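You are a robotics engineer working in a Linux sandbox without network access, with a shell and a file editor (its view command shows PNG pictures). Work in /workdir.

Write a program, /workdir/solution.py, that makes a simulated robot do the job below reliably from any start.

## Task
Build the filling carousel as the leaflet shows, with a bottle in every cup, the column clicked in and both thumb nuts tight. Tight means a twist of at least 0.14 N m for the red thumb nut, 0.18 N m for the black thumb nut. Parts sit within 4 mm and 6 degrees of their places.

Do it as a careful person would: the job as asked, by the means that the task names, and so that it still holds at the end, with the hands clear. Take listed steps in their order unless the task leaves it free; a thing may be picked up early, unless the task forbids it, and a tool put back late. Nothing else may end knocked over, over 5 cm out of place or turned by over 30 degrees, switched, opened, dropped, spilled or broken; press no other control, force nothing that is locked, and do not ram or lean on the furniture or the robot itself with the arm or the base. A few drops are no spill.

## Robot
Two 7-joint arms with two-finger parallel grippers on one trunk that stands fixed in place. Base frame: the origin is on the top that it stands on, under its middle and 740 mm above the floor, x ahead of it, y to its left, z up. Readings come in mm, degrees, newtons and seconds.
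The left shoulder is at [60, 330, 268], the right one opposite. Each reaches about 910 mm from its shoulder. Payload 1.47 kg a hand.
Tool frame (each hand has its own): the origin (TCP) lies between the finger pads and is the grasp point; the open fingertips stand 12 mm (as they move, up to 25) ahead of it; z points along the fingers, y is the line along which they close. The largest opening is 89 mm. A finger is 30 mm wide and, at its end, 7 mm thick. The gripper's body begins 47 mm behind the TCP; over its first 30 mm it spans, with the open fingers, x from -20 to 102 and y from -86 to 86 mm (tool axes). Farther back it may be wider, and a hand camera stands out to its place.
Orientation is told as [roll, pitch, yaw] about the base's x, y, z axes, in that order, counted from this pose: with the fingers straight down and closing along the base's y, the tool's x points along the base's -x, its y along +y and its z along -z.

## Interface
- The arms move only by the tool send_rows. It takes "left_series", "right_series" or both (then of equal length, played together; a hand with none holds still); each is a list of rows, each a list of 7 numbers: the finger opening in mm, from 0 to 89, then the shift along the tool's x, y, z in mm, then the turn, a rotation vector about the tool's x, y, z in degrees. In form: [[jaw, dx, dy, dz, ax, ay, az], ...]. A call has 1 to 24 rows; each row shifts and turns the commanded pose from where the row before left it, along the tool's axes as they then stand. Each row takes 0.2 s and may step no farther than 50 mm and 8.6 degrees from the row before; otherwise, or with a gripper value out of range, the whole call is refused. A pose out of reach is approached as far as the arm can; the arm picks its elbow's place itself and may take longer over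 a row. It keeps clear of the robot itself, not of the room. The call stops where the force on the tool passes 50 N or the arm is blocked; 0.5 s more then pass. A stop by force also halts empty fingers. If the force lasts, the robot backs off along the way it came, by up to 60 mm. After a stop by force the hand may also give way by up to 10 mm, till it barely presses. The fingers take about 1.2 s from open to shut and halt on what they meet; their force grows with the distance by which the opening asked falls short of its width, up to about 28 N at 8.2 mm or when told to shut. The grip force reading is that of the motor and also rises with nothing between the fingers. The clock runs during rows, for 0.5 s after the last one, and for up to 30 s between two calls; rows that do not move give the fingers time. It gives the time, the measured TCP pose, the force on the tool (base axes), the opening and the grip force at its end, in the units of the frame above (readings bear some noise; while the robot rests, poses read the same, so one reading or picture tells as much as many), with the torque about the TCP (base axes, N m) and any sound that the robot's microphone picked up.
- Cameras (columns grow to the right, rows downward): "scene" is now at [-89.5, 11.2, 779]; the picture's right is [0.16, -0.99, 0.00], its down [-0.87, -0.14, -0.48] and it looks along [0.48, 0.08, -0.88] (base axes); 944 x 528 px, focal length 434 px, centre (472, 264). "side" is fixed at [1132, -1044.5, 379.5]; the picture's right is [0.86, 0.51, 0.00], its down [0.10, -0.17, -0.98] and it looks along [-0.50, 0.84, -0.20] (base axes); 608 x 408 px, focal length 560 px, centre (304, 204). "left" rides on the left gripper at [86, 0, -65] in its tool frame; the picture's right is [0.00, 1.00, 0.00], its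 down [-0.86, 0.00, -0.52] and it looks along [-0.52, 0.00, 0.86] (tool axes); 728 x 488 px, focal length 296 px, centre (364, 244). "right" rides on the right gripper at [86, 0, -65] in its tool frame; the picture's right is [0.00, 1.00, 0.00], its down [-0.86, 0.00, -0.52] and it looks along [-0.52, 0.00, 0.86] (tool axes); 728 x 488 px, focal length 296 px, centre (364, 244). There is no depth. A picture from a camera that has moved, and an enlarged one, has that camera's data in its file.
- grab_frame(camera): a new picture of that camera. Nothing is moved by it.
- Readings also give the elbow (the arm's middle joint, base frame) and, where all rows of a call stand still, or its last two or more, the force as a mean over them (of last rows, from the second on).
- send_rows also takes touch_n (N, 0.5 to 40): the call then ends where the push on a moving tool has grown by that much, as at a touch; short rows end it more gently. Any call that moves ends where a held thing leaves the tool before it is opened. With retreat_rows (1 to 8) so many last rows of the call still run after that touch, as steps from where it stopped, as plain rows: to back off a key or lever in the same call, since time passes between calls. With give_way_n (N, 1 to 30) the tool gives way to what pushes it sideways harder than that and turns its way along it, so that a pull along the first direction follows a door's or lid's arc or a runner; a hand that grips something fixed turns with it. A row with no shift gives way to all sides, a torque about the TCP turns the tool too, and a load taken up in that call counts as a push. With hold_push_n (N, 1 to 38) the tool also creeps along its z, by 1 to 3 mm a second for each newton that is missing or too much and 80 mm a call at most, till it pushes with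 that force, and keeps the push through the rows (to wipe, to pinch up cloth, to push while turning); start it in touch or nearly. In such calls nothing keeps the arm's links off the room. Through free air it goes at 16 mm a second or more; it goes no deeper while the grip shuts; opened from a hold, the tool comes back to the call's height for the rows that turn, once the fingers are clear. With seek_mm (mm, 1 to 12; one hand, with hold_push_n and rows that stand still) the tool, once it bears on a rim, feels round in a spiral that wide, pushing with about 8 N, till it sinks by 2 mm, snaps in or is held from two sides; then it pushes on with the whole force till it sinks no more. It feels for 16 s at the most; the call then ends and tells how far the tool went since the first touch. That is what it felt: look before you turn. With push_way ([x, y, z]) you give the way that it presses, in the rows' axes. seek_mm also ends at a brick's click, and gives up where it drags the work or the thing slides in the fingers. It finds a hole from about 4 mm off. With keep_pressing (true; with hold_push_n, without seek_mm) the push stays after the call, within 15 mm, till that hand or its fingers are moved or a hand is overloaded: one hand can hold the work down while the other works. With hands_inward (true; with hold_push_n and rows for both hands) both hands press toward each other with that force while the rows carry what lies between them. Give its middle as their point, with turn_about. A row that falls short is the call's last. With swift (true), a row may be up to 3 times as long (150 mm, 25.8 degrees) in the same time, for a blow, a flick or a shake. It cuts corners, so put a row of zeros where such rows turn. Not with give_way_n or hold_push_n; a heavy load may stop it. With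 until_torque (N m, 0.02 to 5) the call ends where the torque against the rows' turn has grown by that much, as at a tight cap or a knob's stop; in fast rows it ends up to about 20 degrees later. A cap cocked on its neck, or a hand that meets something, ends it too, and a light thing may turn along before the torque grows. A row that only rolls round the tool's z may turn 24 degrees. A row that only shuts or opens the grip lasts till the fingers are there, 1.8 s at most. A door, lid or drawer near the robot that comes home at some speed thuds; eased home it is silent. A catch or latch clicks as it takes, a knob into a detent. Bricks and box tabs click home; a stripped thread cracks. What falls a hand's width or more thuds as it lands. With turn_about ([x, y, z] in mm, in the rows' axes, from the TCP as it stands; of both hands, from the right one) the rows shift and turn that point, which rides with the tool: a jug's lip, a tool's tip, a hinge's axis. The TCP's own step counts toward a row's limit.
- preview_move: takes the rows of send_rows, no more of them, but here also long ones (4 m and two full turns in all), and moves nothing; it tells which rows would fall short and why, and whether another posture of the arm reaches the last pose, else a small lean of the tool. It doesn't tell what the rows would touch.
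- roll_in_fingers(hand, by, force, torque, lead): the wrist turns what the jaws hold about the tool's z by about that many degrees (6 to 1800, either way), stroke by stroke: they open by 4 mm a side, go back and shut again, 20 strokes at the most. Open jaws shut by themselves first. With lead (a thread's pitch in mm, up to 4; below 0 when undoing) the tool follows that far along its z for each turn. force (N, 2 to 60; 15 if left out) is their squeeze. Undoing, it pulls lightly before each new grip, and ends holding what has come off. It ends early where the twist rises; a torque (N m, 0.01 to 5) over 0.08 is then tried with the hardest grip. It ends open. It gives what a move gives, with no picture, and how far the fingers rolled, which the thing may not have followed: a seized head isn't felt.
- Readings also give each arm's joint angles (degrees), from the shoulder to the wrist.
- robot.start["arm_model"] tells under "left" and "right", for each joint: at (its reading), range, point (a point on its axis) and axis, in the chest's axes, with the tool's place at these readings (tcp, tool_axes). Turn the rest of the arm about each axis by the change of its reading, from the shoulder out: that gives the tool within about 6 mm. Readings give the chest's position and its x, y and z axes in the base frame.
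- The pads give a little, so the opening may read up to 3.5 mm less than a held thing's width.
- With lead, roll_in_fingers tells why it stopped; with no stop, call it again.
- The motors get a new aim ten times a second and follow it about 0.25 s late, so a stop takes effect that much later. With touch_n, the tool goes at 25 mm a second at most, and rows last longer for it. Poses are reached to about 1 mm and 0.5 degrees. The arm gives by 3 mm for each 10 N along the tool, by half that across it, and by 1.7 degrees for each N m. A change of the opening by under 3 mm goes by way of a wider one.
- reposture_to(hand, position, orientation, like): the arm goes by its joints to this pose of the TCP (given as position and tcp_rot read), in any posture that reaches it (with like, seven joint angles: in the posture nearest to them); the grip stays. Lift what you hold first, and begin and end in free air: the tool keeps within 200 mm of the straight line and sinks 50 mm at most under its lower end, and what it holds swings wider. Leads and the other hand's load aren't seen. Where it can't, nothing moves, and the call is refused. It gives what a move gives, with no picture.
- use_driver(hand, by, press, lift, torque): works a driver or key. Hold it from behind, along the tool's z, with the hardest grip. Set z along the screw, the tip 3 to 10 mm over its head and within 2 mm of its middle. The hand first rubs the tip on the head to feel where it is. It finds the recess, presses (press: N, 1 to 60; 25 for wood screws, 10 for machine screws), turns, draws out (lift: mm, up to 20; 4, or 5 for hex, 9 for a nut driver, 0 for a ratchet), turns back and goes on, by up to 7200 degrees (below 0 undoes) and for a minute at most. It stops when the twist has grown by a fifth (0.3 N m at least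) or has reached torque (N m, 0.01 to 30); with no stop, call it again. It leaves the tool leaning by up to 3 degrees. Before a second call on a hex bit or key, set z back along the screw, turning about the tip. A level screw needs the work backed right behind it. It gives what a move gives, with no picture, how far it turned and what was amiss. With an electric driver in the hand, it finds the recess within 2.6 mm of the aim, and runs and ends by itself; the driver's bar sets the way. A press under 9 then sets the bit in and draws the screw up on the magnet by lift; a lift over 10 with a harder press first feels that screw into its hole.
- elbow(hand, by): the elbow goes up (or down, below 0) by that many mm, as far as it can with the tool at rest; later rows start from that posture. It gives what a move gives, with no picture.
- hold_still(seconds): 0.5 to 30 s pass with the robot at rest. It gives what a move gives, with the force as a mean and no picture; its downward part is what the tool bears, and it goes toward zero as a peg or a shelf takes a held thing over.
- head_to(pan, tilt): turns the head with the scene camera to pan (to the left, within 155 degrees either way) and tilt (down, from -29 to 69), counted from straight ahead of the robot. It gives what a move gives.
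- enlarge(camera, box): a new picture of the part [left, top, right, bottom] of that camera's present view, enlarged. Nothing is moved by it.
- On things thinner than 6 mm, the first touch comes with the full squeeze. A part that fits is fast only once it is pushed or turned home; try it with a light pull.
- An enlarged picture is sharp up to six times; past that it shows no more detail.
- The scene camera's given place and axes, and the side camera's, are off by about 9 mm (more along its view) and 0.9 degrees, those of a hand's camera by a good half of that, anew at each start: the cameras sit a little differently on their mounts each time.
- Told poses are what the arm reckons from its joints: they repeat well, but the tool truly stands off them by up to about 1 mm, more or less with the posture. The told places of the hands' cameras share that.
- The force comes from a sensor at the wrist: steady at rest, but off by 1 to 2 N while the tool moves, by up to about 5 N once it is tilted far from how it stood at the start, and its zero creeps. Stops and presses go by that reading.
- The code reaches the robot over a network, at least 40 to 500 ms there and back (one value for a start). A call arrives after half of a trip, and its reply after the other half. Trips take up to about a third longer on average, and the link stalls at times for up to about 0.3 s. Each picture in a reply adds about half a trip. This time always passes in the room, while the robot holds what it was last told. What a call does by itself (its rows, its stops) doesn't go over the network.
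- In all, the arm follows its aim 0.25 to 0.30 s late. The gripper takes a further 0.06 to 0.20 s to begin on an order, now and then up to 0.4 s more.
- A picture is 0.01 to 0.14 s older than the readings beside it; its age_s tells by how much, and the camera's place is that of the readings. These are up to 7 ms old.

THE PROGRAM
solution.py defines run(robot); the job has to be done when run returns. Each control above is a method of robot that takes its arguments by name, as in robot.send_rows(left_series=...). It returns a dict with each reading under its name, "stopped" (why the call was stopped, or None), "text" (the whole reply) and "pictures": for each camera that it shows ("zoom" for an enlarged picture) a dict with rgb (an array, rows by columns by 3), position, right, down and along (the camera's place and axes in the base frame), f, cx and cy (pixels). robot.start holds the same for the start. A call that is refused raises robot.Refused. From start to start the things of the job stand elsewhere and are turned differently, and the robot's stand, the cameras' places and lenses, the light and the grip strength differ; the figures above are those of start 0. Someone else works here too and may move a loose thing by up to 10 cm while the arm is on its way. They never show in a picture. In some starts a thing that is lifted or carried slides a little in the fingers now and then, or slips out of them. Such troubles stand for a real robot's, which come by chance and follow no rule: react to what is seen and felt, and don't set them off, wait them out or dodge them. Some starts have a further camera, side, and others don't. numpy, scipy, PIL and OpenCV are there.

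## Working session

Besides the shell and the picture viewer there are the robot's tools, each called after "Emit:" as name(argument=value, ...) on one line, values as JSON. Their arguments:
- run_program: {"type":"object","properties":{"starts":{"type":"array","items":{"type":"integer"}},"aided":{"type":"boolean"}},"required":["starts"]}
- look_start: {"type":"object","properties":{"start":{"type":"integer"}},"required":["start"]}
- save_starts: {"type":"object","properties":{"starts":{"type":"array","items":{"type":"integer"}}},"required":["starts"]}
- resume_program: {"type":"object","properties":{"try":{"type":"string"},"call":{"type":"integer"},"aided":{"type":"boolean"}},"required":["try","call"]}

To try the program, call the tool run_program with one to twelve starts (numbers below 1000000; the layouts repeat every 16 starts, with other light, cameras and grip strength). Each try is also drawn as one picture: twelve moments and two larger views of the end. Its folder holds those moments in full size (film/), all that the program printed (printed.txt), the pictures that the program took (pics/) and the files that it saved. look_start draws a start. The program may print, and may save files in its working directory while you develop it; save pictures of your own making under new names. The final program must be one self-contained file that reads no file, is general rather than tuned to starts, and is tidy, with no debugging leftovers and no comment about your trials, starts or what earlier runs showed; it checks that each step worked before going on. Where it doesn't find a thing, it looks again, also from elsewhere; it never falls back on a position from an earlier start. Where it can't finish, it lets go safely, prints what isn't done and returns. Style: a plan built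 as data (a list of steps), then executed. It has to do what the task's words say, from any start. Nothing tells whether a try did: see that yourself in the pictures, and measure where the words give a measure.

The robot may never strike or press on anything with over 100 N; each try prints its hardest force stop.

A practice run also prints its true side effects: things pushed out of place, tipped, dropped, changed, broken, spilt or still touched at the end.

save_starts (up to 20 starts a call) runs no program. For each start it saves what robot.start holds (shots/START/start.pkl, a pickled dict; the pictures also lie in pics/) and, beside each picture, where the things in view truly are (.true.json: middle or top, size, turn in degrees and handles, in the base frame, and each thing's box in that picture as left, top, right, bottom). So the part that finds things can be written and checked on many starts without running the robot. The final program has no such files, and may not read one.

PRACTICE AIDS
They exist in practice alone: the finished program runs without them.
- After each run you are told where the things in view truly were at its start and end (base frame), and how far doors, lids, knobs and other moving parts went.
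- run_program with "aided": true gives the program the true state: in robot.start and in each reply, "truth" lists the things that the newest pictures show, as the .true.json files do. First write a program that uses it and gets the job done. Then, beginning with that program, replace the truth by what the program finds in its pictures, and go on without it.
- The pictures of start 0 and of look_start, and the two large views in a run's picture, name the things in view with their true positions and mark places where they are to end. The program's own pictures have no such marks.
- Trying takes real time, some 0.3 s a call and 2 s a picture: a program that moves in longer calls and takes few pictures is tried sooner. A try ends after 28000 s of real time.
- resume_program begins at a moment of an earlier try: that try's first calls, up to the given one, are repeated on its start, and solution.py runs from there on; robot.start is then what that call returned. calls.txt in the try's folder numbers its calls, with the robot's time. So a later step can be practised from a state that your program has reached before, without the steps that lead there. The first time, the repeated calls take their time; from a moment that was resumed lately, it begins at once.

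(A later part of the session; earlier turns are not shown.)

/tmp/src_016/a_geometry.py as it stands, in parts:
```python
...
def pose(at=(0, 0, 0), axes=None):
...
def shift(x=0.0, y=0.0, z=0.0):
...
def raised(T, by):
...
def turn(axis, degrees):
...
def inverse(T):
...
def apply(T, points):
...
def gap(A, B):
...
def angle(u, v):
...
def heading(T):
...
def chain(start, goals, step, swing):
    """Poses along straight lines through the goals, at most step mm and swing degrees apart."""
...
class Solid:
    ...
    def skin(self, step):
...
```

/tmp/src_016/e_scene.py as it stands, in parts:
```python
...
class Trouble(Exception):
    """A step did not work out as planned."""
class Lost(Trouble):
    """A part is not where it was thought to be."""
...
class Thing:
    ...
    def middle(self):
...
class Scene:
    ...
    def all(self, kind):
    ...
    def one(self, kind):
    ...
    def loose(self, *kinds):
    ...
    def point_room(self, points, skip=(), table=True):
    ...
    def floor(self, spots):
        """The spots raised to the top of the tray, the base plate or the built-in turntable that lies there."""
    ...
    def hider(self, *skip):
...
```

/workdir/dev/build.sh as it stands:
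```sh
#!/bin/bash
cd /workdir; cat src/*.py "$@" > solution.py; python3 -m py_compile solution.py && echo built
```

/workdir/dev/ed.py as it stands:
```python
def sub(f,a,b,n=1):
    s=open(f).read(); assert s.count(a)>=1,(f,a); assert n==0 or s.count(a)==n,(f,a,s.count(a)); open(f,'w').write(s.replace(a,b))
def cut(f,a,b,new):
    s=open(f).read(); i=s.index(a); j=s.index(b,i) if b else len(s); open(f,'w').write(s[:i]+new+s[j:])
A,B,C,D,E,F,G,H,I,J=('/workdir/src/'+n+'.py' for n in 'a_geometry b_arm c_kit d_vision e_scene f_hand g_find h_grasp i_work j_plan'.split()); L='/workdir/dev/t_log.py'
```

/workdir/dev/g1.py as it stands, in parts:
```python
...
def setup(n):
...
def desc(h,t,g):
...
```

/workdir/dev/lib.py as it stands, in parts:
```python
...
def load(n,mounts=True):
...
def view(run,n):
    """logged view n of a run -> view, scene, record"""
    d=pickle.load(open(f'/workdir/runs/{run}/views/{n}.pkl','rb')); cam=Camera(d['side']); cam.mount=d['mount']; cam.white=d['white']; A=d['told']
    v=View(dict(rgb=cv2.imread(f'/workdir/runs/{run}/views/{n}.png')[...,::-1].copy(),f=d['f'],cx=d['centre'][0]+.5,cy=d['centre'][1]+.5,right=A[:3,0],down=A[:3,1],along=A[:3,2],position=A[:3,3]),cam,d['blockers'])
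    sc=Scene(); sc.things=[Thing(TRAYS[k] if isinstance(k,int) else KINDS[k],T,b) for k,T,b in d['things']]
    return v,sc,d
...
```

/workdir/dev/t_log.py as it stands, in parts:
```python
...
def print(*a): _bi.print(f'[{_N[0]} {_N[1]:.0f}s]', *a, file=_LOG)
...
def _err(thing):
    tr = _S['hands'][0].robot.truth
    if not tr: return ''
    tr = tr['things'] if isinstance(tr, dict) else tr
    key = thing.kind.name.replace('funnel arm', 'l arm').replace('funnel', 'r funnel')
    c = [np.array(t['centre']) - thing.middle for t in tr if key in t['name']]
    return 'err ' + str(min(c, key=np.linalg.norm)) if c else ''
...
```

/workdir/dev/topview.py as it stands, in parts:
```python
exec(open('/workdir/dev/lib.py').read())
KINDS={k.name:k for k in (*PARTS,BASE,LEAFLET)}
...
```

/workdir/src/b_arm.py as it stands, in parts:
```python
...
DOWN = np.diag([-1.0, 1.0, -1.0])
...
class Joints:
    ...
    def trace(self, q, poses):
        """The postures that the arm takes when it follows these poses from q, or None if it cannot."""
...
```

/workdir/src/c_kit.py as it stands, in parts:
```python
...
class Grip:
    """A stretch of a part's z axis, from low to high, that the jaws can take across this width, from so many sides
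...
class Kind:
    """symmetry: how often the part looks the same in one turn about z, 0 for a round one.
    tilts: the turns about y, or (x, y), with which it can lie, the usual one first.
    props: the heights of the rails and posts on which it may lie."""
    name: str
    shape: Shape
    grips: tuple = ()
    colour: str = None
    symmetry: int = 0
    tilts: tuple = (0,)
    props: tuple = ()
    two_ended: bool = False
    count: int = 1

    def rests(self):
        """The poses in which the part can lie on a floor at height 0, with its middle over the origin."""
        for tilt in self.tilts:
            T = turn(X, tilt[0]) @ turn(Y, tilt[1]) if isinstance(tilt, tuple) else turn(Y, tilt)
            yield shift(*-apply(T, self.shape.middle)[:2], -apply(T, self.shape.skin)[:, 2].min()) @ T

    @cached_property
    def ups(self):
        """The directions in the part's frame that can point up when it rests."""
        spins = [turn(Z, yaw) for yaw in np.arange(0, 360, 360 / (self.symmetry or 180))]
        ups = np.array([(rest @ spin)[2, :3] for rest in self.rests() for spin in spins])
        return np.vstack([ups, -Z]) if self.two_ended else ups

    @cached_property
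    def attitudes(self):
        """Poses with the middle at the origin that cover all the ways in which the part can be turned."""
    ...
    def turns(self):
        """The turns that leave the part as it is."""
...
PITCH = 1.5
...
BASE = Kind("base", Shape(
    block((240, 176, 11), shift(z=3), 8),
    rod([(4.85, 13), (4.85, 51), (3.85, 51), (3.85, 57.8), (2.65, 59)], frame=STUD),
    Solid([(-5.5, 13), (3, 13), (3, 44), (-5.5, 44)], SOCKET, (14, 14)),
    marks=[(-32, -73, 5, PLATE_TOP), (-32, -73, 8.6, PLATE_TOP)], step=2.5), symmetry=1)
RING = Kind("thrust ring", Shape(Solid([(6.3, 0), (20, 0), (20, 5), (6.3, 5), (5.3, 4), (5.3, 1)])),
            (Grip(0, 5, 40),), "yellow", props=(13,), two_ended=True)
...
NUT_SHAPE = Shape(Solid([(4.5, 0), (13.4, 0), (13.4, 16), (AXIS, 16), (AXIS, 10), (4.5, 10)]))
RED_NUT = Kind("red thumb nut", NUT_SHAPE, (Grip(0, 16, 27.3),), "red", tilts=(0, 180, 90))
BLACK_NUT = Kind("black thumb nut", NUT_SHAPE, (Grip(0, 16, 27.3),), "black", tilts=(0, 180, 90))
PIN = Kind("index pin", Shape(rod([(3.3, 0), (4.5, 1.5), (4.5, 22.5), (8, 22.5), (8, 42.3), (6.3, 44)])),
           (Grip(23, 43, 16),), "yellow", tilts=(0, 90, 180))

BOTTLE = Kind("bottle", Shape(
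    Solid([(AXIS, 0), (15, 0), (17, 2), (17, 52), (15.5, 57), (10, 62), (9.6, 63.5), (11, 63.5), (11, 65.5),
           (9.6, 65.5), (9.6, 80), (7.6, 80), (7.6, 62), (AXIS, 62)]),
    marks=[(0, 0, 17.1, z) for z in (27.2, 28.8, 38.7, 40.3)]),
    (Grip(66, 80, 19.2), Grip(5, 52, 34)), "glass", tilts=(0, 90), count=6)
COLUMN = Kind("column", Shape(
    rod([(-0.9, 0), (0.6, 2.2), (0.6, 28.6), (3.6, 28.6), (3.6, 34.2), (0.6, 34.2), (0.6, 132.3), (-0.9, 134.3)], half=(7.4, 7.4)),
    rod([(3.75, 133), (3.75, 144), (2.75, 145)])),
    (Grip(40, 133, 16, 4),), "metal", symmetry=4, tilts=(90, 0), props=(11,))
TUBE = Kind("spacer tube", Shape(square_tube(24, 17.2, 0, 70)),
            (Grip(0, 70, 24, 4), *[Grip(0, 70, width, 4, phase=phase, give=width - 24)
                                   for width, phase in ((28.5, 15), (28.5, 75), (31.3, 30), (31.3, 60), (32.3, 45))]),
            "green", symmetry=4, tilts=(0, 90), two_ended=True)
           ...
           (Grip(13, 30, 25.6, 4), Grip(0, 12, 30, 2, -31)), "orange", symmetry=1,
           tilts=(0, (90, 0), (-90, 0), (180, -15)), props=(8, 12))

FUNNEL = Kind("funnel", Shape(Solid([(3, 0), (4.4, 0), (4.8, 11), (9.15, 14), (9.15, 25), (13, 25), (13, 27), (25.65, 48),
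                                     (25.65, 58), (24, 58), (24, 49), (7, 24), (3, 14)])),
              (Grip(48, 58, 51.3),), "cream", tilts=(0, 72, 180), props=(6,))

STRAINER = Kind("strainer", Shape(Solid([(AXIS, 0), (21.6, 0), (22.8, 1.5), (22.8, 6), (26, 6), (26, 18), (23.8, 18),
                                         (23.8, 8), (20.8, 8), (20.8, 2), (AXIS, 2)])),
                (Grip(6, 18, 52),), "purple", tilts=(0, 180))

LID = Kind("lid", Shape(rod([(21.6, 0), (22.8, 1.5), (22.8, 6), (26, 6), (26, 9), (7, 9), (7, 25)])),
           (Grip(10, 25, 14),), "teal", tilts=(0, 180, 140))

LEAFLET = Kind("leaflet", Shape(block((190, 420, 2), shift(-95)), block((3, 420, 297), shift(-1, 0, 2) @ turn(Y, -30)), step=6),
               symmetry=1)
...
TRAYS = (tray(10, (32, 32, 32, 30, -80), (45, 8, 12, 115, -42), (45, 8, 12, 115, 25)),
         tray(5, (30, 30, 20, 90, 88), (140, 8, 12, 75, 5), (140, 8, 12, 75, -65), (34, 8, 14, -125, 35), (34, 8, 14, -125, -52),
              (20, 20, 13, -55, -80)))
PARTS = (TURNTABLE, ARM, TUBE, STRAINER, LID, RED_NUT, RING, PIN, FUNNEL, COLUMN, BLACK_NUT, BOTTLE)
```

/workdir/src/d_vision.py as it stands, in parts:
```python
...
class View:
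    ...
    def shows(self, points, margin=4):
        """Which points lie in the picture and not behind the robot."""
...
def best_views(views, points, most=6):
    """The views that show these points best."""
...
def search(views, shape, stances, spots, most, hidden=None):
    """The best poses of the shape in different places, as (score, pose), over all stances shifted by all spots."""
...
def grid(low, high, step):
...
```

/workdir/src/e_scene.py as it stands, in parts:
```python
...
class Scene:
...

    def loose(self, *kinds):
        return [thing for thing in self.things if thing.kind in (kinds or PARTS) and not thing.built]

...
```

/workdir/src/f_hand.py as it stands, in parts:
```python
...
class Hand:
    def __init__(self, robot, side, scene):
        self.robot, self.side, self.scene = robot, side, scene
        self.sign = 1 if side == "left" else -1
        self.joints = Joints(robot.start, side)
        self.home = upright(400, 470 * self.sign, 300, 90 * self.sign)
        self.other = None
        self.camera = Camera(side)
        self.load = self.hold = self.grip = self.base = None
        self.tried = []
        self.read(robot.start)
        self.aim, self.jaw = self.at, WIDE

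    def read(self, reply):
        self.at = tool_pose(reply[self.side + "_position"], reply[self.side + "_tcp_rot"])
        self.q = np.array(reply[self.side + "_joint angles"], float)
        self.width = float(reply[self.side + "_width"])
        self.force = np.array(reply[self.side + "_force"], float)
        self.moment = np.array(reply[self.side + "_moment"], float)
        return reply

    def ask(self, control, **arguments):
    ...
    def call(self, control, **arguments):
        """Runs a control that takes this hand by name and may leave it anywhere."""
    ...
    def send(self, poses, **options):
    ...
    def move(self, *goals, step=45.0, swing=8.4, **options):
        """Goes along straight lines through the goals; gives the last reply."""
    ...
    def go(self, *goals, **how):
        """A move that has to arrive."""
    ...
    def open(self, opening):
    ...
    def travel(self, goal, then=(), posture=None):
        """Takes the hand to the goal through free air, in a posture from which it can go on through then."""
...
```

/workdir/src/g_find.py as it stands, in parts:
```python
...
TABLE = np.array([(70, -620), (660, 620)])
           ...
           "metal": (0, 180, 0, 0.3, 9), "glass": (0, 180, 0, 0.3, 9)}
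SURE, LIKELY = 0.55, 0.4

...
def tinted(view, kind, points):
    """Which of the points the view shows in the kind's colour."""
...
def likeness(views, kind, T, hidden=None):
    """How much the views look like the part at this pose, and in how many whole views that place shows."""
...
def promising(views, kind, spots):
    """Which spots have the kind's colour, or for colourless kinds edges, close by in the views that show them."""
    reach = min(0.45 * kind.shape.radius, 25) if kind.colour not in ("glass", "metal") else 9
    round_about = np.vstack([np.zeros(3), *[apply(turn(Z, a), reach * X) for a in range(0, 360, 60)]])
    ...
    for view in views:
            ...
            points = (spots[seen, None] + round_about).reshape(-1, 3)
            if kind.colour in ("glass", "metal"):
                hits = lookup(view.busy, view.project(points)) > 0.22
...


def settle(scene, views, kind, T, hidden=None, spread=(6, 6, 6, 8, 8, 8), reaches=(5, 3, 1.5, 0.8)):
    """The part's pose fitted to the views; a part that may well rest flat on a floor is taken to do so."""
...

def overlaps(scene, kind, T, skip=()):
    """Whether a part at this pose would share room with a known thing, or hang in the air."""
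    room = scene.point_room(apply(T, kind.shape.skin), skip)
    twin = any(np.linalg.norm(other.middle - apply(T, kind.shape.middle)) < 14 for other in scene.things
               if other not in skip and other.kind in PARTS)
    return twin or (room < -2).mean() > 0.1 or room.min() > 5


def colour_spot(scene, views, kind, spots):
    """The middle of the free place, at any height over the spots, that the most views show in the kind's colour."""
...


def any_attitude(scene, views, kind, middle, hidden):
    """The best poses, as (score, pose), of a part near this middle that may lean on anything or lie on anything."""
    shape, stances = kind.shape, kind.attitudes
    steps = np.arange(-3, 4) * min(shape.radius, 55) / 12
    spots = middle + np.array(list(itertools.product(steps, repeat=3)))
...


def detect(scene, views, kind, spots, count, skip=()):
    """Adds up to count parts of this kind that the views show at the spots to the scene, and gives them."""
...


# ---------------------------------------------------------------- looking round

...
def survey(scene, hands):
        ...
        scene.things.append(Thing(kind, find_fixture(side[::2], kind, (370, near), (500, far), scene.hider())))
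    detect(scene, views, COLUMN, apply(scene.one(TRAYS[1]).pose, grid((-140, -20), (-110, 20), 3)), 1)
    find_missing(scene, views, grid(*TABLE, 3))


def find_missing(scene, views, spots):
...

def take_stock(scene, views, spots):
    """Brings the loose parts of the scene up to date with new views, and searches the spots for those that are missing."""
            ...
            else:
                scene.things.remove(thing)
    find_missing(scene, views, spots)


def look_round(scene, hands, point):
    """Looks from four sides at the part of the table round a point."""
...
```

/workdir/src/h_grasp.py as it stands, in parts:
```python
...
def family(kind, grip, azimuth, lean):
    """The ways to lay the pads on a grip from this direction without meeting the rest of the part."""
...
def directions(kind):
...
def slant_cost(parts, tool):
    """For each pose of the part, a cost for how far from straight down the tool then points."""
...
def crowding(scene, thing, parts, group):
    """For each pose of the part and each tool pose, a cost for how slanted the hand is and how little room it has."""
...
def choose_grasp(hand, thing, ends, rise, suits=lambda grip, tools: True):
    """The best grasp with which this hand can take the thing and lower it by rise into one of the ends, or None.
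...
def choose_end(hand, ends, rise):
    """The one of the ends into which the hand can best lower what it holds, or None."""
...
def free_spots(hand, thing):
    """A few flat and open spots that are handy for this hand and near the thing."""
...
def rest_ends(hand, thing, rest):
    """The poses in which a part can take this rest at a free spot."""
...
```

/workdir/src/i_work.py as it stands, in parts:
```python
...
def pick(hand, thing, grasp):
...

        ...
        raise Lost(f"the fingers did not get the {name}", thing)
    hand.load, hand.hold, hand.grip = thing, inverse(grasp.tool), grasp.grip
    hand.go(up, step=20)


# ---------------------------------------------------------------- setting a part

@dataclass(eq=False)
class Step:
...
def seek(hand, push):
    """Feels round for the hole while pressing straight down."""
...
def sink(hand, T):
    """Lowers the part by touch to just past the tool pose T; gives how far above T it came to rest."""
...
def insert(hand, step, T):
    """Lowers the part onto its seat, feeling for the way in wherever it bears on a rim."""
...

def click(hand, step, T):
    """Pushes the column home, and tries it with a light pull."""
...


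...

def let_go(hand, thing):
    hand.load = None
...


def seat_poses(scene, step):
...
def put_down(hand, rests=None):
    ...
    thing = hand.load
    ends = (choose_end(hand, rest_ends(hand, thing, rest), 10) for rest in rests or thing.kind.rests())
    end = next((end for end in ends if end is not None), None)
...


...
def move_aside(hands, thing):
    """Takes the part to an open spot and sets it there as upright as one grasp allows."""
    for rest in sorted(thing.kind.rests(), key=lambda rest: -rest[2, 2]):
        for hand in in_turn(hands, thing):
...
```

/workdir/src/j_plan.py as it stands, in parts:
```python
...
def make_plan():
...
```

```bash
cd /workdir; cp -r src /tmp/src_021; cat > /tmp/e1.py <<'EOF'
exec(open('/workdir/dev/ed.py').read())
sub(F,'''        self.tried = []
        self.read''','''        self.tried, self.heard = [], ""
        self.read''')
sub(F,'''        self.moment = np.array(reply[self.side + "_moment"], float)
''','''        self.moment = np.array(reply[self.side + "_moment"], float)
        self.heard += str(reply.get("heard") or "")
''')
cut(I,'def click(hand, step, T):','def let_go(hand, thing):','''def press(hand, push):
    hand.move(raised(hand.aim, -push / 2), touch_n=push)


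def click(hand, step, T):
    """Pushes the column down till it is heard to snap in, or else holds against a light pull."""
    hand.heard = ""
    insert(hand, step, T)
    for push in (12, 24, 36):
        if "snap" in hand.heard:
            return
        press(hand, push)
    holds = hand.move(raised(hand.aim, 10), step=0.5, touch_n=4)["stopped"]
    press(hand, 24)
    if not holds:
        raise Trouble("the column does not click in")


def roll(hand, sense, **options):
    """Rolls a nut on or off for as long as one call lasts; gives why that stopped, if it did."""
    reply = hand.call("roll_in_fingers", by=1800 * sense, lead=PITCH * sense, **options)
    hand.jaw = hand.width
    return reply["stopped"]


def screw(hand, step, T):
    """Runs the nut down its thread and pulls it tight; takes it off again where that fails."""
    if sink(hand, T) > step.rise + 1.5:
        seek(hand, 8)
    if hand.at[2, 3] - T[2, 3] > step.rise + 1.5:
        raise Trouble(f"the {step.kind.name} does not find its thread")
    thing, hand.load = hand.load, None
    thing.pose = T @ hand.hold
    for _ in range(6):
        stopped, above = roll(hand, 1, torque=1.2 * step.twist), hand.at[2, 3] - T[2, 3]
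        if stopped and above > 3:
            break
        if above < -1.5:
            hand.go(raised(hand.aim, -above))
        if stopped and tighten(hand, step.twist):
            return
    for _ in range(4):
        roll(hand, -1, force=28)
        if hand.width < hand.grip.width + 2:
            hand.load, hand.jaw = thing, 0.0
            break
    raise Trouble(f"the {step.kind.name} does not come tight")


def tighten(hand, twist):
    """Turns the nut on with the hardest grip; gives whether the wrist felt well more than the twist.

    It ends with a push, which keeps what the nut sits on clicked in.
    """
    if not hand.joints.trace(hand.q, chain(hand.aim, [hand.aim @ turn(Z, 50)], 20, 8)):
        hand.go(hand.aim @ turn(Z, -60))
    rest, most, opening = hand.moment[2], 0.0, hand.jaw
    hand.open(0)
    for _ in range(16):
        hand.move(hand.aim @ turn(Z, 2.5))
        most = max(most, hand.moment[2] - rest)
        if most > max(1.3 * twist, twist + 0.07):
            break
    press(hand, 12)
    hand.open(opening)
    hand.aim = hand.at
    return most > 1.15 * twist


''')
sub(I,'''    hand.load, hand.hold, hand.grip = thing, inverse(grasp.tool), grasp.grip
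    hand.go(up, step=20)
''','''    hand.load, hand.hold, hand.grip = thing, inverse(grasp.tool), grasp.grip
    if hand.move(raised(T, 8), touch_n=12)["stopped"]:
        hand.move(T)
        let_go(hand, thing)
        raise Trouble(f"the {name} is held fast")
    hand.go(up, step=20)
''')
sub(C,'''    props: the heights''','''    leans: further turns from which it falls upright when it is let go.
    props: the heights''')
sub(C,'''    props: tuple = ()
''','''    leans: tuple = ()
    props: tuple = ()
''')
sub(C,'''    def rests(self):
        """The poses in which the part can lie on a floor at height 0, with its middle over the origin."""
        for tilt in self.tilts:''','''    def rests(self, more=()):
        """The poses in which the part can lie on a floor at height 0, with its middle over the origin."""
        for tilt in self.tilts + more:''')
sub(C,'''    @cached_property
    def ups(self):''','''    def landings(self):
        """The poses in which the part may be let go on such a floor, the most upright first."""
        return sorted(self.rests(self.leans), key=lambda T: -T[2, 2])

    @cached_property
    def ups(self):''')
sub(C,'(180, -15)), props','(180, -15)), leans=(55, -55), props')
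sub(C,'"purple", tilts=(0, 180))','"purple", tilts=(0, 180), leans=(60,))')
sub(C,'(Grip(10, 25, 14),), "teal", tilts=(0, 180, 140))','(Grip(10, 25, 14), Grip(5, 10, 52)), "teal", tilts=(0, 180, 140), leans=(55,))')
sub(I,'for rest in rests or thing.kind.rests())','for rest in rests or thing.kind.landings())')
sub(I,'for rest in sorted(thing.kind.rests(), key=lambda rest: -rest[2, 2]):','for rest in thing.kind.landings():')
EOF
python3 /tmp/e1.py; cat > dev/g2.py <<'EOF'
# offline: which sequence of pick-and-place rights a part that lies in each of its rests
import sys; _a=sys.argv; sys.argv=['x']; __name__='x'
exec(open('/workdir/dev/g1.py').read())
n=int(_a[1]); names=_a[2].split(','); rng=np.random.default_rng(int(_a[3]) if len(_a)>3 else 0)
sc,r,H=setup(n)
for st in make_plan():
    k=st.kind; t=max(sc.loose(k),key=lambda t:t.middle[0])
    if any(w in k.name for w in names) and not any(x.built for x in sc.all(k)):
        for rest in k.rests():
            if rest[2,2]>0.99 and k is not COLUMN: continue
            for _ in range(200):
                s=sc.floor(np.array([[rng.uniform(320,590),rng.uniform(-400,400),0]]))[0]; T=shift(*s)@turn(Z,rng.uniform(0,360))@rest
                room=sc.point_room(apply(T,k.shape.skin),[t]); 
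                if room.min()>-0.5 and (room<0.8).any() and s[2]<20 and np.ptp(sc.floor(apply(T,k.shape.skin))[:,2])<1: break
            t.pose=T; o=f"{k.name} t{angle(T[:3,2],Z):.0f} {t.middle.round()}:"; t0=time.time()
            for it in range(4):
                hs=sorted(H,key=lambda h:-h.sign*t.middle[1]); g=None
                for h in hs:
                    g=choose_grasp(h,t,seat_poses(sc,st),st.rise,st.suits)
                    if g: break
                if g: o+=' DIRECT '+desc(h,t,g); break
                for land,h in itertools.product(k.landings(),hs):
                    g=choose_grasp(h,t,rest_ends(h,t,land),10)
                    if g: break
                if not g: o+=' STUCK'; break
                o+=f" [{desc(h,t,g)} -> t{angle(land[:3,2],Z):.0f}]"
                h.load,h.hold,h.grip=t,inverse(g.tool),g.grip; e=choose_end(h,rest_ends(h,t,land),10); h.load=None
                if e is None: o+=' NOEND'; break
                t.pose=e
                if not any(np.allclose(land,x) for x in k.rests()): t.pose=shift(*sc.floor(t.middle[None])[0])@turn(Z,heading(e))@next(k.rests())
            print(o,f'{time.time()-t0:.0f}s',flush=True)
    t.pose=sc.one(st.onto).pose@st.seat; t.built=True
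EOF
dev/build.sh dev/t_log.py; export OMP_NUM_THREADS=1; (timeout 560 python3 dev/g2.py 2 arm,strainer,lid > /tmp/g2a.txt 2>&1 &) ; timeout 560 python3 dev/g2.py 2 nut,pin,bottle,tube,funnel 1 > /tmp/g2b.txt 2>&1; cat /tmp/g2a.txt /tmp/g2b.txt
```

```text
built
funnel arm t90 [324. 251.  19.]: [l c5.2 w26 l0 tip4,29.0 -> t90] [l c14.3 w26 l30 tip4,26.0 -> t0] DIRECT l c3.1 w26 l0 tip0,14.0 6s
funnel arm t90 [367. 291.  19.]: [l c4.7 w26 l0 tip4,29.0 -> t90] DIRECT l c13.9 w26 l30 tip4,26.0 5s
funnel arm t165 [585. 148.  26.]: [l c3.7 w30 l0 tip31,13.0 -> t165] [l c13.6 w30 l45 tip27,8.5 -> t55] DIRECT l c3.4 w26 l0 tip0,14.0 9s
strainer t180 [451. 312.  13.]: [l c3.8 w52 l0 tip0,14.5 -> t180] [l c3.8 w52 l0 tip0,14.5 -> t180] [l c3.8 w52 l0 tip0,14.5 -> t180] [l c3.8 w52 l0 tip0,14.5 -> t180] 13s
lid t180 [ 560. -218.   16.]: [r c5.6 w52 l15 tip0,10.5 -> t140] [r c10.6 w52 l50 tip4,7.5 -> t55] DIRECT r c1.9 w14 l0 tip0,11.0 7s
lid t140 [343. 266.  18.]: [l c12.2 w52 l37 tip4,3.0 -> t55] DIRECT l c1.8 w14 l0 tip0,11.0 5s
red thumb nut t180 [458. 360.  12.]: [l c3.6 w27 l0 tip0,11.5 -> t180] [l c3.6 w27 l0 tip0,11.5 -> t180] [l c3.5 w27 l0 tip0,11.5 -> t180] [l c3.5 w27 l0 tip0,11.5 -> t180] 39s
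red thumb nut t90 [ 576. -151.   17.]: [r c2.8 w27 l0 tip4,8.5 -> t90] [r c14.2 w27 l30 tip4,14.5 -> t0] DIRECT r c3.4 w27 l0 tip0,2.5 6s
index pin t90 [543. -73.   7.]: [r c5.0 w16 l0 tip4,25.5 -> t90] [r c14.9 w16 l45 tip4,27.0 -> t0] DIRECT r c3.5 w16 l0 tip12,24.0 11s
index pin t180 [409. 231.  26.]: [l c3.8 w16 l0 tip0,40.5 -> t180] [l c3.1 w16 l0 tip0,40.5 -> t180] [l c3.1 w16 l0 tip0,40.5 -> t180] [l c3.1 w16 l0 tip0,40.5 -> t180] 40s
bottle t90 [580. 180.  17.]: DIRECT l c11.8 w19 l30 tip4,74.5 2s
spacer tube t90 [ 395. -271.   16.]: DIRECT r c11.5 w24 l45 tip0,27.5 1s
funnel arm t90 [ 480. -192.   19.]: [r c5.5 w26 l0 tip4,29.0 -> t90] DIRECT r c15.0 w26 l60 tip4,20.0 4s
funnel arm t90 [360. 256.  19.]: [l c5.4 w26 l0 tip4,29.0 -> t90] DIRECT l c13.9 w26 l30 tip4,26.0 5s
funnel arm t165 [ 533. -247.   30.]: [r c14.8 w30 l45 tip27,5.5 -> t55] DIRECT r c2.8 w26 l0 tip0,14.0 3s
black thumb nut t180 [553. 301.  12.]: [l c15.2 w27 l60 tip4,1.0 -> t90] [l c15.8 w27 l30 tip4,14.5 -> t0] DIRECT l c3.5 w27 l0 tip0,4.0 8s
black thumb nut t90 [ 394. -394.   13.]: [r c14.4 w27 l30 tip4,14.5 -> t0] DIRECT r c3.5 w27 l0 tip0,4.0 2s
funnel t72 [562. -62.  17.]: DIRECT r c8.2 w51 l30 tip4,49.0 5s
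funnel t180 [349. 107.  43.]: [l c12.7 w51 l15 tip0,53.5 -> t180] [l c4.2 w51 l0 tip0,55.0 -> t180] [l c4.2 w51 l0 tip0,55.0 -> t180] [l c4.2 w51 l0 tip0,55.0 -> t180] 20s
```

```bash
cd /workdir; cat > dev/g3.py <<'EOF'
import sys; _a=sys.argv; sys.argv=['x']; __name__='x'
exec(open('/workdir/dev/g1.py').read())
sc,r,H=setup(2)
def upto(kind):
    for st in make_plan():
        if st.kind is kind: return max(sc.loose(kind),key=lambda t:t.middle[0])
        if not st.kind.count==1 or not sc.one(st.kind).built:
            l=sc.loose(st.kind)
            if l: t=l[0]; t.pose=sc.one(st.onto).pose@st.seat; t.built=True
for kind,land in((RED_NUT,90),(PIN,90),(FUNNEL,72),(STRAINER,60)):
    t=upto(kind); h=H[0]; s=next(free_spots(h,t)); t.pose=shift(*s)@[x for x in kind.rests() if x[2,2]<-0.99][0]
    L=[x for x in kind.landings() if abs(angle(x[:3,2],Z)-land)<1][0]; ends=np.array(rest_ends(h,t,L)); starts=np.array([t.pose@T for T in kind.turns()])
    print(kind.name,s,list(free_spots(h,t)))
    for d in directions(kind):
        tool = turn(Z, d[1]) @ turn(Y, d[2]) @ pose(axes=DOWN)
        if np.isfinite(slant_cost(starts,tool).min()+slant_cost(ends,tool).min()):
            g=family(kind,*d)
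            if len(g.tools):
                a=crowding(sc,t,starts,g); b=crowding(sc,t,ends,g); b2=crowding(sc,t,np.array([raised(e,10) for e in ends]),g)
                both=np.isfinite(a.min(0)+b.min(0)); k=(a.min(0)+b.min(0)+g.costs).argmin()
                print('  lean',d[2],len(g.tools),'takes',np.isfinite(a.min(0)).sum(),'leaves',np.isfinite(b.min(0)).sum(),'both',both.sum(),'raised',np.isfinite(a.min(0)+b2.min(0)).sum(), 'yaws',np.isfinite(a[:,k]).sum(),np.isfinite(b[:,k]).sum())
            else: print('  lean',d[2],'none')
EOF
OMP_NUM_THREADS=1 python3 dev/g3.py
```

```text
red thumb nut [544. 240.   4.] [array([544., 240.,   4.]), array([484., 324.,   4.])]
  lean -150 103 takes 9 leaves 0 both 0 raised 0 yaws 0 0
  lean -135 106 takes 8 leaves 8 both 0 raised 1 yaws 0 2
  lean -120 104 takes 10 leaves 28 both 2 raised 9 yaws 3 17
  lean 120 104 takes 0 leaves 28 both 0 raised 0 yaws 0 0
  lean 135 106 takes 1 leaves 21 both 0 raised 1 yaws 0 0
  lean 150 103 takes 9 leaves 30 both 0 raised 5 yaws 0 0
index pin [412. 324.   4.] [array([412., 324.,   4.]), array([484., 324.,   4.])]
  lean -150 111 takes 25 leaves 0 both 0 raised 0 yaws 13 0
  lean -135 114 takes 19 leaves 0 both 0 raised 0 yaws 0 0
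  lean -120 110 takes 13 leaves 0 both 0 raised 7 yaws 0 0
  lean 120 110 takes 0 leaves 0 both 0 raised 0 yaws 0 0
  lean 135 114 takes 0 leaves 8 both 0 raised 0 yaws 0 0
  lean 150 111 takes 25 leaves 0 both 0 raised 10 yaws 0 0
funnel [352. 288.   4.] [array([352., 288.,   4.]), array([376., 360.,   4.])]
  lean -135 92 takes 1 leaves 0 both 0 raised 0 yaws 0 0
  lean -120 100 takes 3 leaves 1 both 0 raised 1 yaws 0 0
  lean 120 100 takes 0 leaves 76 both 0 raised 0 yaws 0 0
  lean 135 92 takes 0 leaves 42 both 0 raised 0 yaws 0 0
strainer [412. 336.   4.] [array([400., 336.,   4.]), array([352., 276.,   4.])]
  lean -120 101 takes 1 leaves 0 both 0 raised 0 yaws 0 0
  lean 120 101 takes 0 leaves 83 both 0 raised 0 yaws 0 0
```

```bash
cd /workdir; cat > /tmp/e2.py <<'EOF'
exec(open('/workdir/dev/ed.py').read())
sub(C,'''    leans: further turns from which it falls upright when it is let go.
''','''    tips: further tilts, each with a height, from which it falls more upright when it is let go.
''')
sub(C,'    leans: tuple = ()\n','    tips: tuple = ()\n')
cut(C,'    def rests(self, more=()):','    @cached_property\n    def ups','''    def stance(self, tilt):
        """The part at this tilt on a floor at height 0, with its middle over the origin."""
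        T = turn(X, tilt[0]) @ turn(Y, tilt[1]) if isinstance(tilt, tuple) else turn(Y, tilt)
        return shift(*-apply(T, self.shape.middle)[:2], -apply(T, self.shape.skin)[:, 2].min()) @ T

    def rests(self):
        return [self.stance(tilt) for tilt in self.tilts]

    def landings(self):
        """The poses in which the part may be let go, the most upright first."""
        tipping = [raised(self.stance(tilt), height) for tilt, height in self.tips]
        return sorted(self.rests() + tipping, key=lambda T: -round(T[2, 2], 3))

''')
sub(C,'leans=(55, -55)','tips=((55, 0), (-55, 0), (65, 12), (-65, 12))')
sub(C,'leans=(60,)','tips=((60, 0), (75, 8), (75, 18))')
sub(C,'leans=(55,)','tips=((55, 0), (75, 15))')
sub(C,'tilts=(0, 180, 90))','tilts=(0, 180, 90), tips=((90, 10),))',2)
sub(C,'"yellow", tilts=(0, 90, 180))','"yellow", tilts=(0, 90, 180), tips=((90, 10),))')
sub(C,'tilts=(0, 72, 180), props','tilts=(0, 72, 180), tips=((85, 5), (85, 18)), props')
sub(C,'(Grip(48, 58, 51.3),), "cream"','(Grip(48, 58, 51.3), Grip(13, 25, 18.3)), "cream"')
sub('/workdir/dev/g2.py',"t.pose=shift(*sc.floor(t.middle[None])[0])@turn(Z,heading(e))@next(k.rests())","t.pose=shift(*sc.floor(t.middle[None])[0])@turn(Z,heading(e))@k.stance(72 if k is FUNNEL else 90 if abs(land[2,2])<.01 else 0)")
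sub('/workdir/dev/g2.py','''-> t{angle(land[:3,2],Z):.0f}]"''','''-> t{angle(land[:3,2],Z):.0f}+{apply(land,k.shape.skin)[:,2].min():.0f}]"''')
EOF
python3 /tmp/e2.py; grep -n "next(.*rests" src/*.py; dev/build.sh dev/t_log.py; export OMP_NUM_THREADS=1; (timeout 560 python3 dev/g2.py 2 arm,strainer,lid > /tmp/g2a.txt 2>&1;  timeout 300 python3 dev/g2.py 5 strainer,lid,funnel 3 >> /tmp/g2a.txt 2>&1 ) & timeout 560 python3 dev/g2.py 2 nut,pin,funnel 1 > /tmp/g2b.txt 2>&1; wait; cat /tmp/g2a.txt /tmp/g2b.txt
```

```text
built
funnel arm t90 [324. 251.  19.]: [l c5.2 w26 l0 tip4,29.0 -> t90+0] [l c14.3 w26 l30 tip4,26.0 -> t0+0] DIRECT l c3.1 w26 l0 tip0,14.0 8s
funnel arm t90 [367. 291.  19.]: [l c4.7 w26 l0 tip4,29.0 -> t90+0] DIRECT l c13.9 w26 l30 tip4,26.0 6s
funnel arm t165 [585. 148.  26.]: [l c3.7 w30 l0 tip31,13.0 -> t165+0] [l c13.6 w30 l45 tip27,8.5 -> t55+0] DIRECT l c3.4 w26 l0 tip0,14.0 16s
strainer t180 [451. 312.  13.]: [l c20.3 w52 l60 tip8,2.5 -> t75+8] DIRECT l c3.1 w52 l0 tip0,8.5 6s
lid t180 [ 560. -218.   16.]: [r c14.3 w52 l45 tip8,3.0 -> t75+15] DIRECT r c1.8 w14 l0 tip0,11.0 6s
lid t140 [343. 266.  18.]: [l c12.2 w52 l37 tip4,3.0 -> t55+0] DIRECT l c1.8 w14 l0 tip0,11.0 5s
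funnel arm t90 [ 343. -211.   19.]: [r c7.0 w26 l0 tip4,29.0 -> t90+0] DIRECT r c15.0 w26 l45 tip4,24.5 5s
funnel arm t90 [561.  68.  15.]: DIRECT l c14.0 w26 l30 tip4,26.0 0s
funnel arm t165 [379. 264.  30.]: [l c13.8 w30 l60 tip27,7.0 -> t55+0] DIRECT l c3.3 w26 l0 tip0,14.0 2s
funnel t72 [525. 303.  21.]: DIRECT l c7.4 w51 l27 tip4,49.0 5s
funnel t180 [549. -85.  29.]: [l c20.2 w18 l45 tip4,23.0 -> t72+0] DIRECT l c7.2 w51 l27 tip4,49.0 9s
strainer t180 [473. 337.  13.]: [l c18.9 w52 l60 tip8,2.5 -> t75+8] DIRECT l c3.1 w52 l0 tip0,7.0 5s
lid t180 [532. 232.  16.]: [l c13.3 w52 l60 tip4,6.0 -> t75+15] DIRECT l c1.8 w14 l0 tip0,11.0 6s
lid t140 [ 420. -332.   18.]: [r c11.1 w52 l35 tip4,3.0 -> t55+0] DIRECT r c1.8 w14 l0 tip0,11.0 3s
red thumb nut t180 [458. 360.  12.]: [l c14.3 w27 l60 tip8,-0.5 -> t90+10] [l c1.8 w27 l0 tip4,8.5 -> t90+0] [l c17.8 w27 l30 tip4,14.5 -> t0+0] DIRECT l c3.4 w27 l0 tip0,2.5 24s
red thumb nut t90 [ 576. -151.   17.]: [r c2.8 w27 l0 tip4,8.5 -> t90+0] [r c14.2 w27 l30 tip4,14.5 -> t0+0] DIRECT r c3.4 w27 l0 tip0,2.5 7s
index pin t90 [543. -73.   7.]: [r c5.0 w16 l0 tip4,25.5 -> t90+0] [r c14.9 w16 l45 tip4,27.0 -> t0+0] DIRECT r c3.5 w16 l0 tip12,24.0 12s
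index pin t180 [409. 231.  26.]: [l c18.6 w16 l30 tip0,33.0 -> t90+10] [l c3.1 w16 l0 tip4,33.0 -> t90+0] [l c17.1 w16 l45 tip4,28.5 -> t0+0] DIRECT l c3.6 w16 l0 tip12,24.0 20s
funnel arm t90 [ 375. -190.   19.]: [l c13.7 w26 l30 tip4,26.0 -> t0+0] DIRECT l c3.1 w26 l0 tip0,14.0 3s
funnel arm t90 [580. 180.  15.]: DIRECT l c13.9 w26 l30 tip4,26.0 0s
funnel arm t165 [ 395. -271.   30.]: [r c3.4 w30 l0 tip31,13.0 -> t165+0] [r c16.3 w30 l45 tip27,4.0 -> t55+0] DIRECT r c2.8 w26 l0 tip0,14.0 14s
black thumb nut t180 [530.  90.   8.]: [r c14.3 w27 l60 tip4,1.0 -> t90+0] [r c15.1 w27 l30 tip4,14.5 -> t0+0] DIRECT r c3.5 w27 l0 tip0,4.0 11s
black thumb nut t90 [337. 113.  27.]: [l c3.7 w27 l15 tip4,8.5 -> t90+0] [l c17.9 w27 l30 tip4,14.5 -> t0+0] DIRECT l c3.5 w27 l0 tip0,4.0 4s
funnel t72 [ 480. -192.   21.]: DIRECT r c6.9 w51 l42 tip0,47.5 2s
funnel t180 [360. 256.  33.]: [l c20.0 w18 l45 tip4,23.0 -> t72+0] DIRECT l c7.0 w51 l42 tip4,46.0 4s
```

```bash
cd /workdir; cat > /tmp/e3.py <<'EOF'
exec(open('/workdir/dev/ed.py').read())
sub(G,'SURE, LIKELY = 0.55, 0.4','CLEAR, SURE, LIKELY = 0.68, 0.55, 0.4')
cut(G,'def colour_spot(scene','def any_attitude','''def colour_spots(scene, views, kind, spots):
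    """The middle of the free place, at any height over the spots, that the most views show in the kind's colour."""
    points = np.vstack([spots[::2] + z * Z for z in range(3, 200, 5)])
    votes = np.sum([view.shows(points) & tinted(view, kind, points) for view in views], axis=0)
    points, votes = points[votes > 2], votes[votes > 2]
    free = scene.point_room(points) > 2 if len(points) else np.zeros(0, bool)
    if not free.any():
        return []
    points = points[free][np.argsort(-votes[free])[:int(kind.shape.radius ** 2 / 12)]]
    near = cdist(points, points) < kind.shape.radius
    return [points[near[near.sum(1).argmax()]].mean(0)]


def outline_spots(scene, views, kind, spots):
    """The middles of the free places over the spots where the views best show the outline of a colourless part."""
    points = np.vstack([spots[::2] + z * Z for z in range(8, 80, 5)])
    points = points[np.abs(scene.point_room(points) - 22) < 16]
    points = points[promising(views, kind, points)]
    stances = kind.attitudes[::len(kind.attitudes) // 300]
    return [apply(T, kind.shape.middle) for _, T in search(views, kind.shape, stances, points, 2)] if len(points) else []


''')
cut(G,'def detect(scene','# ---------------------------------------------------------------- looking round','''def at_rest(scene, views, kind, spots, count):
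    """The poses, as (score, pose), in which the views show parts of this kind lying flat at the spots."""
    hidden, behind_leaflet = scene.hider(), scene.hider(*(thing for thing in scene.things if thing.kind is not LEAFLET))
    found = []
    for rest in kind.rests():
        lying = abs(rest[2, 2]) < 0.99
        period = 360 if lying else 360 / kind.symmetry if kind.symmetry else 1
        stances = [turn(Z, yaw) @ rest for yaw in np.arange(0, period, np.clip(260 / kind.shape.radius, 4, 15))]
        for floor in [*[spots + prop * Z for prop in kind.props], scene.floor(spots)]:
            sure = [T for score, T in found if score > SURE]
            if sum(all(gap(T, U) > 20 for U in sure[:k]) for k, T in enumerate(sure)) >= count:
                return found
            middles = floor + apply(rest, kind.shape.middle)
            floor = floor[promising(views, kind, middles) & (scene.point_room(middles) > 1)]
            for rough, T in search(views, kind.shape, stances, floor, count + 3, behind_leaflet) if len(floor) else ():
                if rough > 0.1 and not any(np.linalg.norm(apply(T - U, kind.shape.middle)) < 25 and score > SURE for score, U in found):
                    near = best_views(views, apply(T, kind.shape.skin[::5]))
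                    T = settle(scene, near, kind, T, hidden)
                    if not overlaps(scene, kind, T):
                        found.append((likeness(near, kind, T, hidden)[0], T))
    return found


def fallen(scene, views, kind, spots):
    """The poses, as (score, pose), in which the views show a part at the spots, however it may have fallen."""
    found = sorted(at_rest(scene, views, kind, spots, 1), key=lambda pair: -pair[0])
    if not found or found[0][0] < CLEAR:
        middles = [apply(T, kind.shape.middle) for score, T in found[:1] if score > 0.7 * LIKELY]
        middles += (outline_spots if kind.colour in COLOURLESS else colour_spots)(scene, views, kind, spots)
        for k, middle in enumerate(middles):
            if all(np.linalg.norm(middle - other) > 7 for other in middles[:k]):
                found += [(score - 0.04, T) for score, T in any_attitude(scene, views, kind, middle)]
    return found


def enter(scene, kind, found, count):
    """Adds up to count parts to the scene, at the best of the poses that were found."""
    for score, T in sorted(found, key=lambda pair: -pair[0]):
        if count and score > LIKELY and not overlaps(scene, kind, T):
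            scene.things.append(Thing(kind, T))
            count -= 1


''')
sub(G,'def any_attitude(scene, views, kind, middle, hidden):','def any_attitude(scene, views, kind, middle):')
sub(G,'    shape, stances = kind.shape, kind.attitudes\n','    shape, stances, hidden = kind.shape, kind.attitudes, scene.hider()\n')
sub(G,'CLEAR, SURE','COLOURLESS = ("metal", "glass")\nCLEAR, SURE')
sub(G,'kind.colour not in ("glass", "metal")','kind.colour not in COLOURLESS')
sub(G,'kind.colour in ("glass", "metal")','kind.colour in COLOURLESS',2)
cut(G,'    detect(scene, views, COLUMN','def take_stock','''    rack = apply(scene.one(TRAYS[1]).pose, grid((-140, -20), (-110, 20), 3))
    for kind, spots in [(COLUMN, rack), *((kind, grid(*TABLE, 3)) for kind in PARTS)]:
        enter(scene, kind, at_rest(scene, views, kind, spots, scene.missing(kind)), scene.missing(kind))


''')
sub(G,'''                scene.things.remove(thing)
    find_missing(scene, views, spots)
''','''                scene.things.remove(thing)
    for kind in PARTS:
        for _ in range(scene.missing(kind)):
            enter(scene, kind, fallen(scene, views, kind, spots), 1)
''')
sub(G,'''def overlaps(scene, kind, T, skip=()):
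    """Whether a part at this pose would share room with a known thing, or hang in the air."""
    room = scene.point_room(apply(T, kind.shape.skin), skip)
    twin = any(np.linalg.norm(other.middle - apply(T, kind.shape.middle)) < 14 for other in scene.things
               if other not in skip and other.kind in PARTS)
''','''def overlaps(scene, kind, T):
    """Whether a part at this pose would share room with a known thing, or hang in the air."""
    room = scene.point_room(apply(T, kind.shape.skin))
    twin = any(np.linalg.norm(other.middle - apply(T, kind.shape.middle)) < 14 for other in scene.things if other.kind in PARTS)
''')
sub(E,'''    def loose(self''','''    def missing(self, kind):
        return kind.count - len(self.all(kind))

    def loose(self''')
EOF
python3 /tmp/e3.py; grep -n "detect\|find_missing" src/*.py dev/t_log.py dev/topview.py; cat > dev/t_drop.py <<'EOF'

# ======== dev: let every part fall once on its way, to practise the recovery
_place = place; _dropped = set(); _rng = np.random.default_rng(DROP_SEED)
def place(hand, step):
    key = round(hand.robot.start['left_position'][0])
    if (DROP_IN is None or key in DROP_IN) and id(step) not in _dropped and (DROP_KINDS is None or step.kind.name in DROP_KINDS):
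        _dropped.add(id(step)); thing = hand.load
        goal = (hand.scene.one(step.onto).pose @ step.seat)[:3, 3]; share = _rng.uniform(0.15, 0.8)
        d = (goal - thing.middle) * share; d[2] = max(goal[2] + step.rise + 35, 110) - (hand.at @ hand.hold)[2, 3]
        hand.travel(shift(*d) @ hand.at @ turn(Z, _rng.uniform(-20, 20)))
        thing.pose = hand.at @ hand.hold; hand.load = None
        print('DROP', thing.kind.name, thing.middle.round())
        hand.open(hand.width + 8); hand.send([hand.aim] * 4)
        raise Lost('dropped on purpose', thing)
    return _place(hand, step)
_co = carry_out
def carry_out(scene, hands, step):
    try: _co(scene, hands, step)
    except Trouble as t:
        if step.kind not in (BOTTLE, RING, PIN, RED_NUT, TUBE, BLACK_NUT, LID): raise
        print('SKIPPED', t); step.part = scene.one(BASE)
EOF
python3 - <<'EOF'
import pickle
for n in range(16): print(n, pickle.load(open(f'/workdir/shots/{n}/start.pkl','rb'))['left_position'], end='; ')
EOF
cat > dev/v5.py <<'EOF'
exec(open('/workdir/dev/lib.py').read())
run=sys.argv[1]; ns=[int(x) for x in sys.argv[2].split(',')] if ',' in sys.argv[2] else [n for n in range(*map(int,sys.argv[2].split('-'))) if os.path.exists(f'/workdir/runs/{run}/views/{n}.pkl')]
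vs=[view(run,n) for n in ns]; sc=vs[0][1]; views=[v[0] for v in vs]; c=np.mean([v.eye for v in views],0)
for k in PARTS:
    if sc.missing(k):
        t0=time.time(); f=sorted(fallen(sc,views,k,grid(np.maximum(c[:2]-150,TABLE[0]),np.minimum(c[:2]+150,TABLE[1]),3)),key=lambda p:-p[0])
        print(k.name,f'{time.time()-t0:.0f}s',[(round(float(s),2),apply(T,k.shape.middle).round().tolist(),round(angle(T[:3,2],Z)),bool(overlaps(sc,k,T))) for s,T in f[:5]])
        tr=[t for v in vs for t in (v[2]['truth']['things'] if isinstance(v[2]['truth'],dict) else v[2]['truth'] or []) if k.name.replace('funnel arm','l arm').replace('funnel','r funnel') in t['name']]
        print('   truth',sorted({tuple(t['centre']) for t in tr}))
EOF
OMP_NUM_THREADS=1 python3 dev/v5.py 019_start2 384-395; OMP_NUM_THREADS=1 python3 dev/v5.py 019_start7 209-230
```

```text
0 [347.3, 306.3, 328.5]; 1 [414.2, 207.0, 263.0]; 2 [382.6, 260.9, 325.1]; 3 [239.9, 309.5, 289.0]; 4 [335.0, 203.0, 344.5]; 5 [261.9, 290.8, 261.6]; 6 [363.5, 286.5, 351.1]; 7 [458.7, 479.5, 345.8]; 8 [431.1, 303.9, 259.3]; 9 [245.7, 304.0, 285.3]; 10 [402.5, 229.7, 315.2]; 11 [431.8, 346.9, 250.0]; 12 [336.5, 200.9, 344.2]; 13 [241.4, 308.4, 289.5]; 14 [395.2, 241.1, 322.0]; 15 [388.1, 252.4, 294.2]; funnel arm 46s [(0.81, [518.0, 48.0, 19.0], 152, False), (0.81, [518.0, 48.0, 19.0], 152, False), (0.81, [518.0, 48.0, 19.0], 152, False), (0.81, [518.0, 48.0, 19.0], 152, False), (0.81, [518.0, 48.0, 19.0], 152, False)]
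   truth [(517.0, 47.0, 19.0)]
bottle 65s [(0.58, [463.0, 385.0, 22.0], 90, False), (0.54, [463.0, 385.0, 22.0], 90, False), (0.45, [456.0, 243.0, 16.0], 0, True), (0.45, [450.0, 244.0, 6.0], 17, True), (0.43, [456.0, 235.0, 7.0], 23, True)]
   truth [(188.0, 402.0, 40.0), (392.0, 72.0, 63.0), (406.0, 243.0, 44.0), (436.0, 306.0, 44.0), (462.0, 384.0, 21.0), (490.0, 485.0, 40.0)]
```

```bash
cd /workdir; printf '\nDROP_SEED, DROP_IN, DROP_KINDS = 1, (402, 403), None\n' > /tmp/cfg.py; dev/build.sh dev/t_log.py /tmp/cfg.py dev/t_drop.py; python3 -m pyflakes solution.py 2>/dev/null | head
```

```text
built
```

Emit:
run_program(starts=[4,10], aided=true)

```text
start 4: the program ran to its end; ended at 903 s after 488 calls; force stops 0; side effects: none; picture: runs/022_start4/film.png
truly, at the start (base frame, mm): carousel base middle [415.0, 38.0, 30.0], turned 90.0 degrees; thrust ring middle [390.0, -336.0, 16.0], turned 88.0 degrees; turntable middle [546.0, -295.0, 27.0], turned 156.0 degrees; index pin middle [574.0, -45.0, 22.0], turned 66.0 degrees; ruled bottle middle [212.0, 361.0, 40.0], turned -86.0 degrees; ruled bottle middle [207.0, 429.0, 40.0], turned 134.0 degrees; ruled bottle middle [286.0, 328.0, 44.0], turned -77.0 degrees; ruled bottle middle [464.0, 390.0, 44.0], turned 29.0 degrees; ruled bottle middle [627.0, 357.0, 40.0], turned 42.0 degrees; ruled bottle middle [376.0, 525.0, 40.0], turned 122.0 degrees; spacer tube middle [294.0, 35.0, 35.0], turned -130.0 degrees; funnel arm middle [562.0, 113.0, 15.0], turned -43.0 degrees; collar funnel middle [541.0, 248.0, 33.0], turned 105.0 degrees; strainer middle [574.0, 18.0, 9.0], turned -14.0 degrees; dust lid middle [473.0, 500.0, 13.0], turned 3.0 degrees; square column middle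 [322.0, -254.0, 22.0], turned -76.0 degrees
truly, at the end (base frame, mm): carousel base middle [415.0, 38.0, 30.0], turned 90.0 degrees; thrust ring middle [414.0, 5.0, 17.0], turned 98.0 degrees; turntable middle [415.0, 6.0, 34.0], turned 150.0 degrees; index pin middle [488.0, 6.0, 26.0], turned -11.0 degrees; ruled bottle middle [460.0, -21.0, 63.0], turned -78.0 degrees; ruled bottle middle [460.0, 33.0, 63.0], turned 110.0 degrees; ruled bottle middle [415.0, -47.0, 63.0], turned -53.0 degrees; ruled bottle middle [370.0, 31.0, 63.0], turned 12.0 degrees; ruled bottle middle [415.0, 57.0, 63.0], turned 41.0 degrees; ruled bottle middle [370.0, -21.0, 63.0], turned 137.0 degrees; spacer tube middle [415.0, 120.0, 85.0], turned -90.0 degrees; funnel arm middle [415.0, 90.0, 135.0], turned 90.0 degrees; collar funnel middle [415.0, 58.0, 135.0], turned 103.0 degrees; strainer middle [415.0, 58.0, 167.0], turned -18.0 degrees; dust lid middle [415.0, 59.0, 183.0], turned 5.0 degrees; square column middle [415.0, 121.0, 87.0], turned 1.0 degrees
calls 488 sim 903 cpu 81 real 1106 MB 707

start 10: the program ran to its end; ended at 2822 s after 1472 calls; force stops 0; side effects: none; picture: runs/022_start10/film.png
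truly, at the start (base frame, mm): carousel base middle [451.0, -63.0, 30.0], turned -88.0 degrees; thrust ring middle [383.0, -439.0, 16.0], turned 85.0 degrees; turntable middle [531.0, -499.0, 26.0], turned 26.0 degrees; index pin middle [594.0, -152.0, 22.0], turned -140.0 degrees; ruled bottle middle [409.0, 132.0, 44.0], turned 43.0 degrees; ruled bottle middle [285.0, 308.0, 44.0], turned 70.0 degrees; ruled bottle middle [364.0, 387.0, 40.0], turned -26.0 degrees; ruled bottle middle [474.0, 189.0, 44.0], turned -74.0 degrees; ruled bottle middle [333.0, 136.0, 44.0], turned -106.0 degrees; ruled bottle middle [449.0, 415.0, 40.0], turned 122.0 degrees; spacer tube middle [303.0, -56.0, 35.0], turned -101.0 degrees; funnel arm middle [585.0, 219.0, 27.0], turned 136.0 degrees; collar funnel middle [357.0, 288.0, 33.0], turned 112.0 degrees; strainer middle [542.0, 311.0, 13.0], turned 35.0 degrees; dust lid middle [455.0, 305.0, 17.0], turned 90.0 degrees; square column middle [320.0, -353.0, 22.0], turned 71.0 degrees
truly, at the end (base frame, mm): carousel base middle [451.0, -63.0, 30.0], turned -88.0 degrees; thrust ring middle [450.0, -30.0, 17.0], turned 68.0 degrees; turntable middle [450.0, -30.0, 34.0], turned 31.0 degrees; index pin middle [377.0, -33.0, 26.0], turned 149.0 degrees; ruled bottle middle [496.0, -56.0, 63.0], turned 12.0 degrees; ruled bottle middle [448.0, 21.0, 63.0], turned 59.0 degrees; ruled bottle middle [494.0, -4.0, 63.0], turned -50.0 degrees; ruled bottle middle [485.0, 97.0, 28.0], turned -49.0 degrees; ruled bottle middle [324.0, 2.0, 17.0], turned -166.0 degrees; ruled bottle middle [451.0, -81.0, 63.0], turned 131.0 degrees; spacer tube middle [548.0, -226.0, 12.0], turned -113.0 degrees; funnel arm middle [452.0, -114.0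, 116.0], turned -87.0 degrees; collar funnel middle [357.0, 288.0, 33.0], turned 112.0 degrees; strainer middle [542.0, 311.0, 13.0], turned 35.0 degrees; dust lid middle [455.0, 305.0, 17.0], turned 90.0 degrees; square column middle [454.0, -146.0, 87.0], turned -87.0 degrees
calls 1472 sim 2822 cpu 3858 real 6110 MB 805
```

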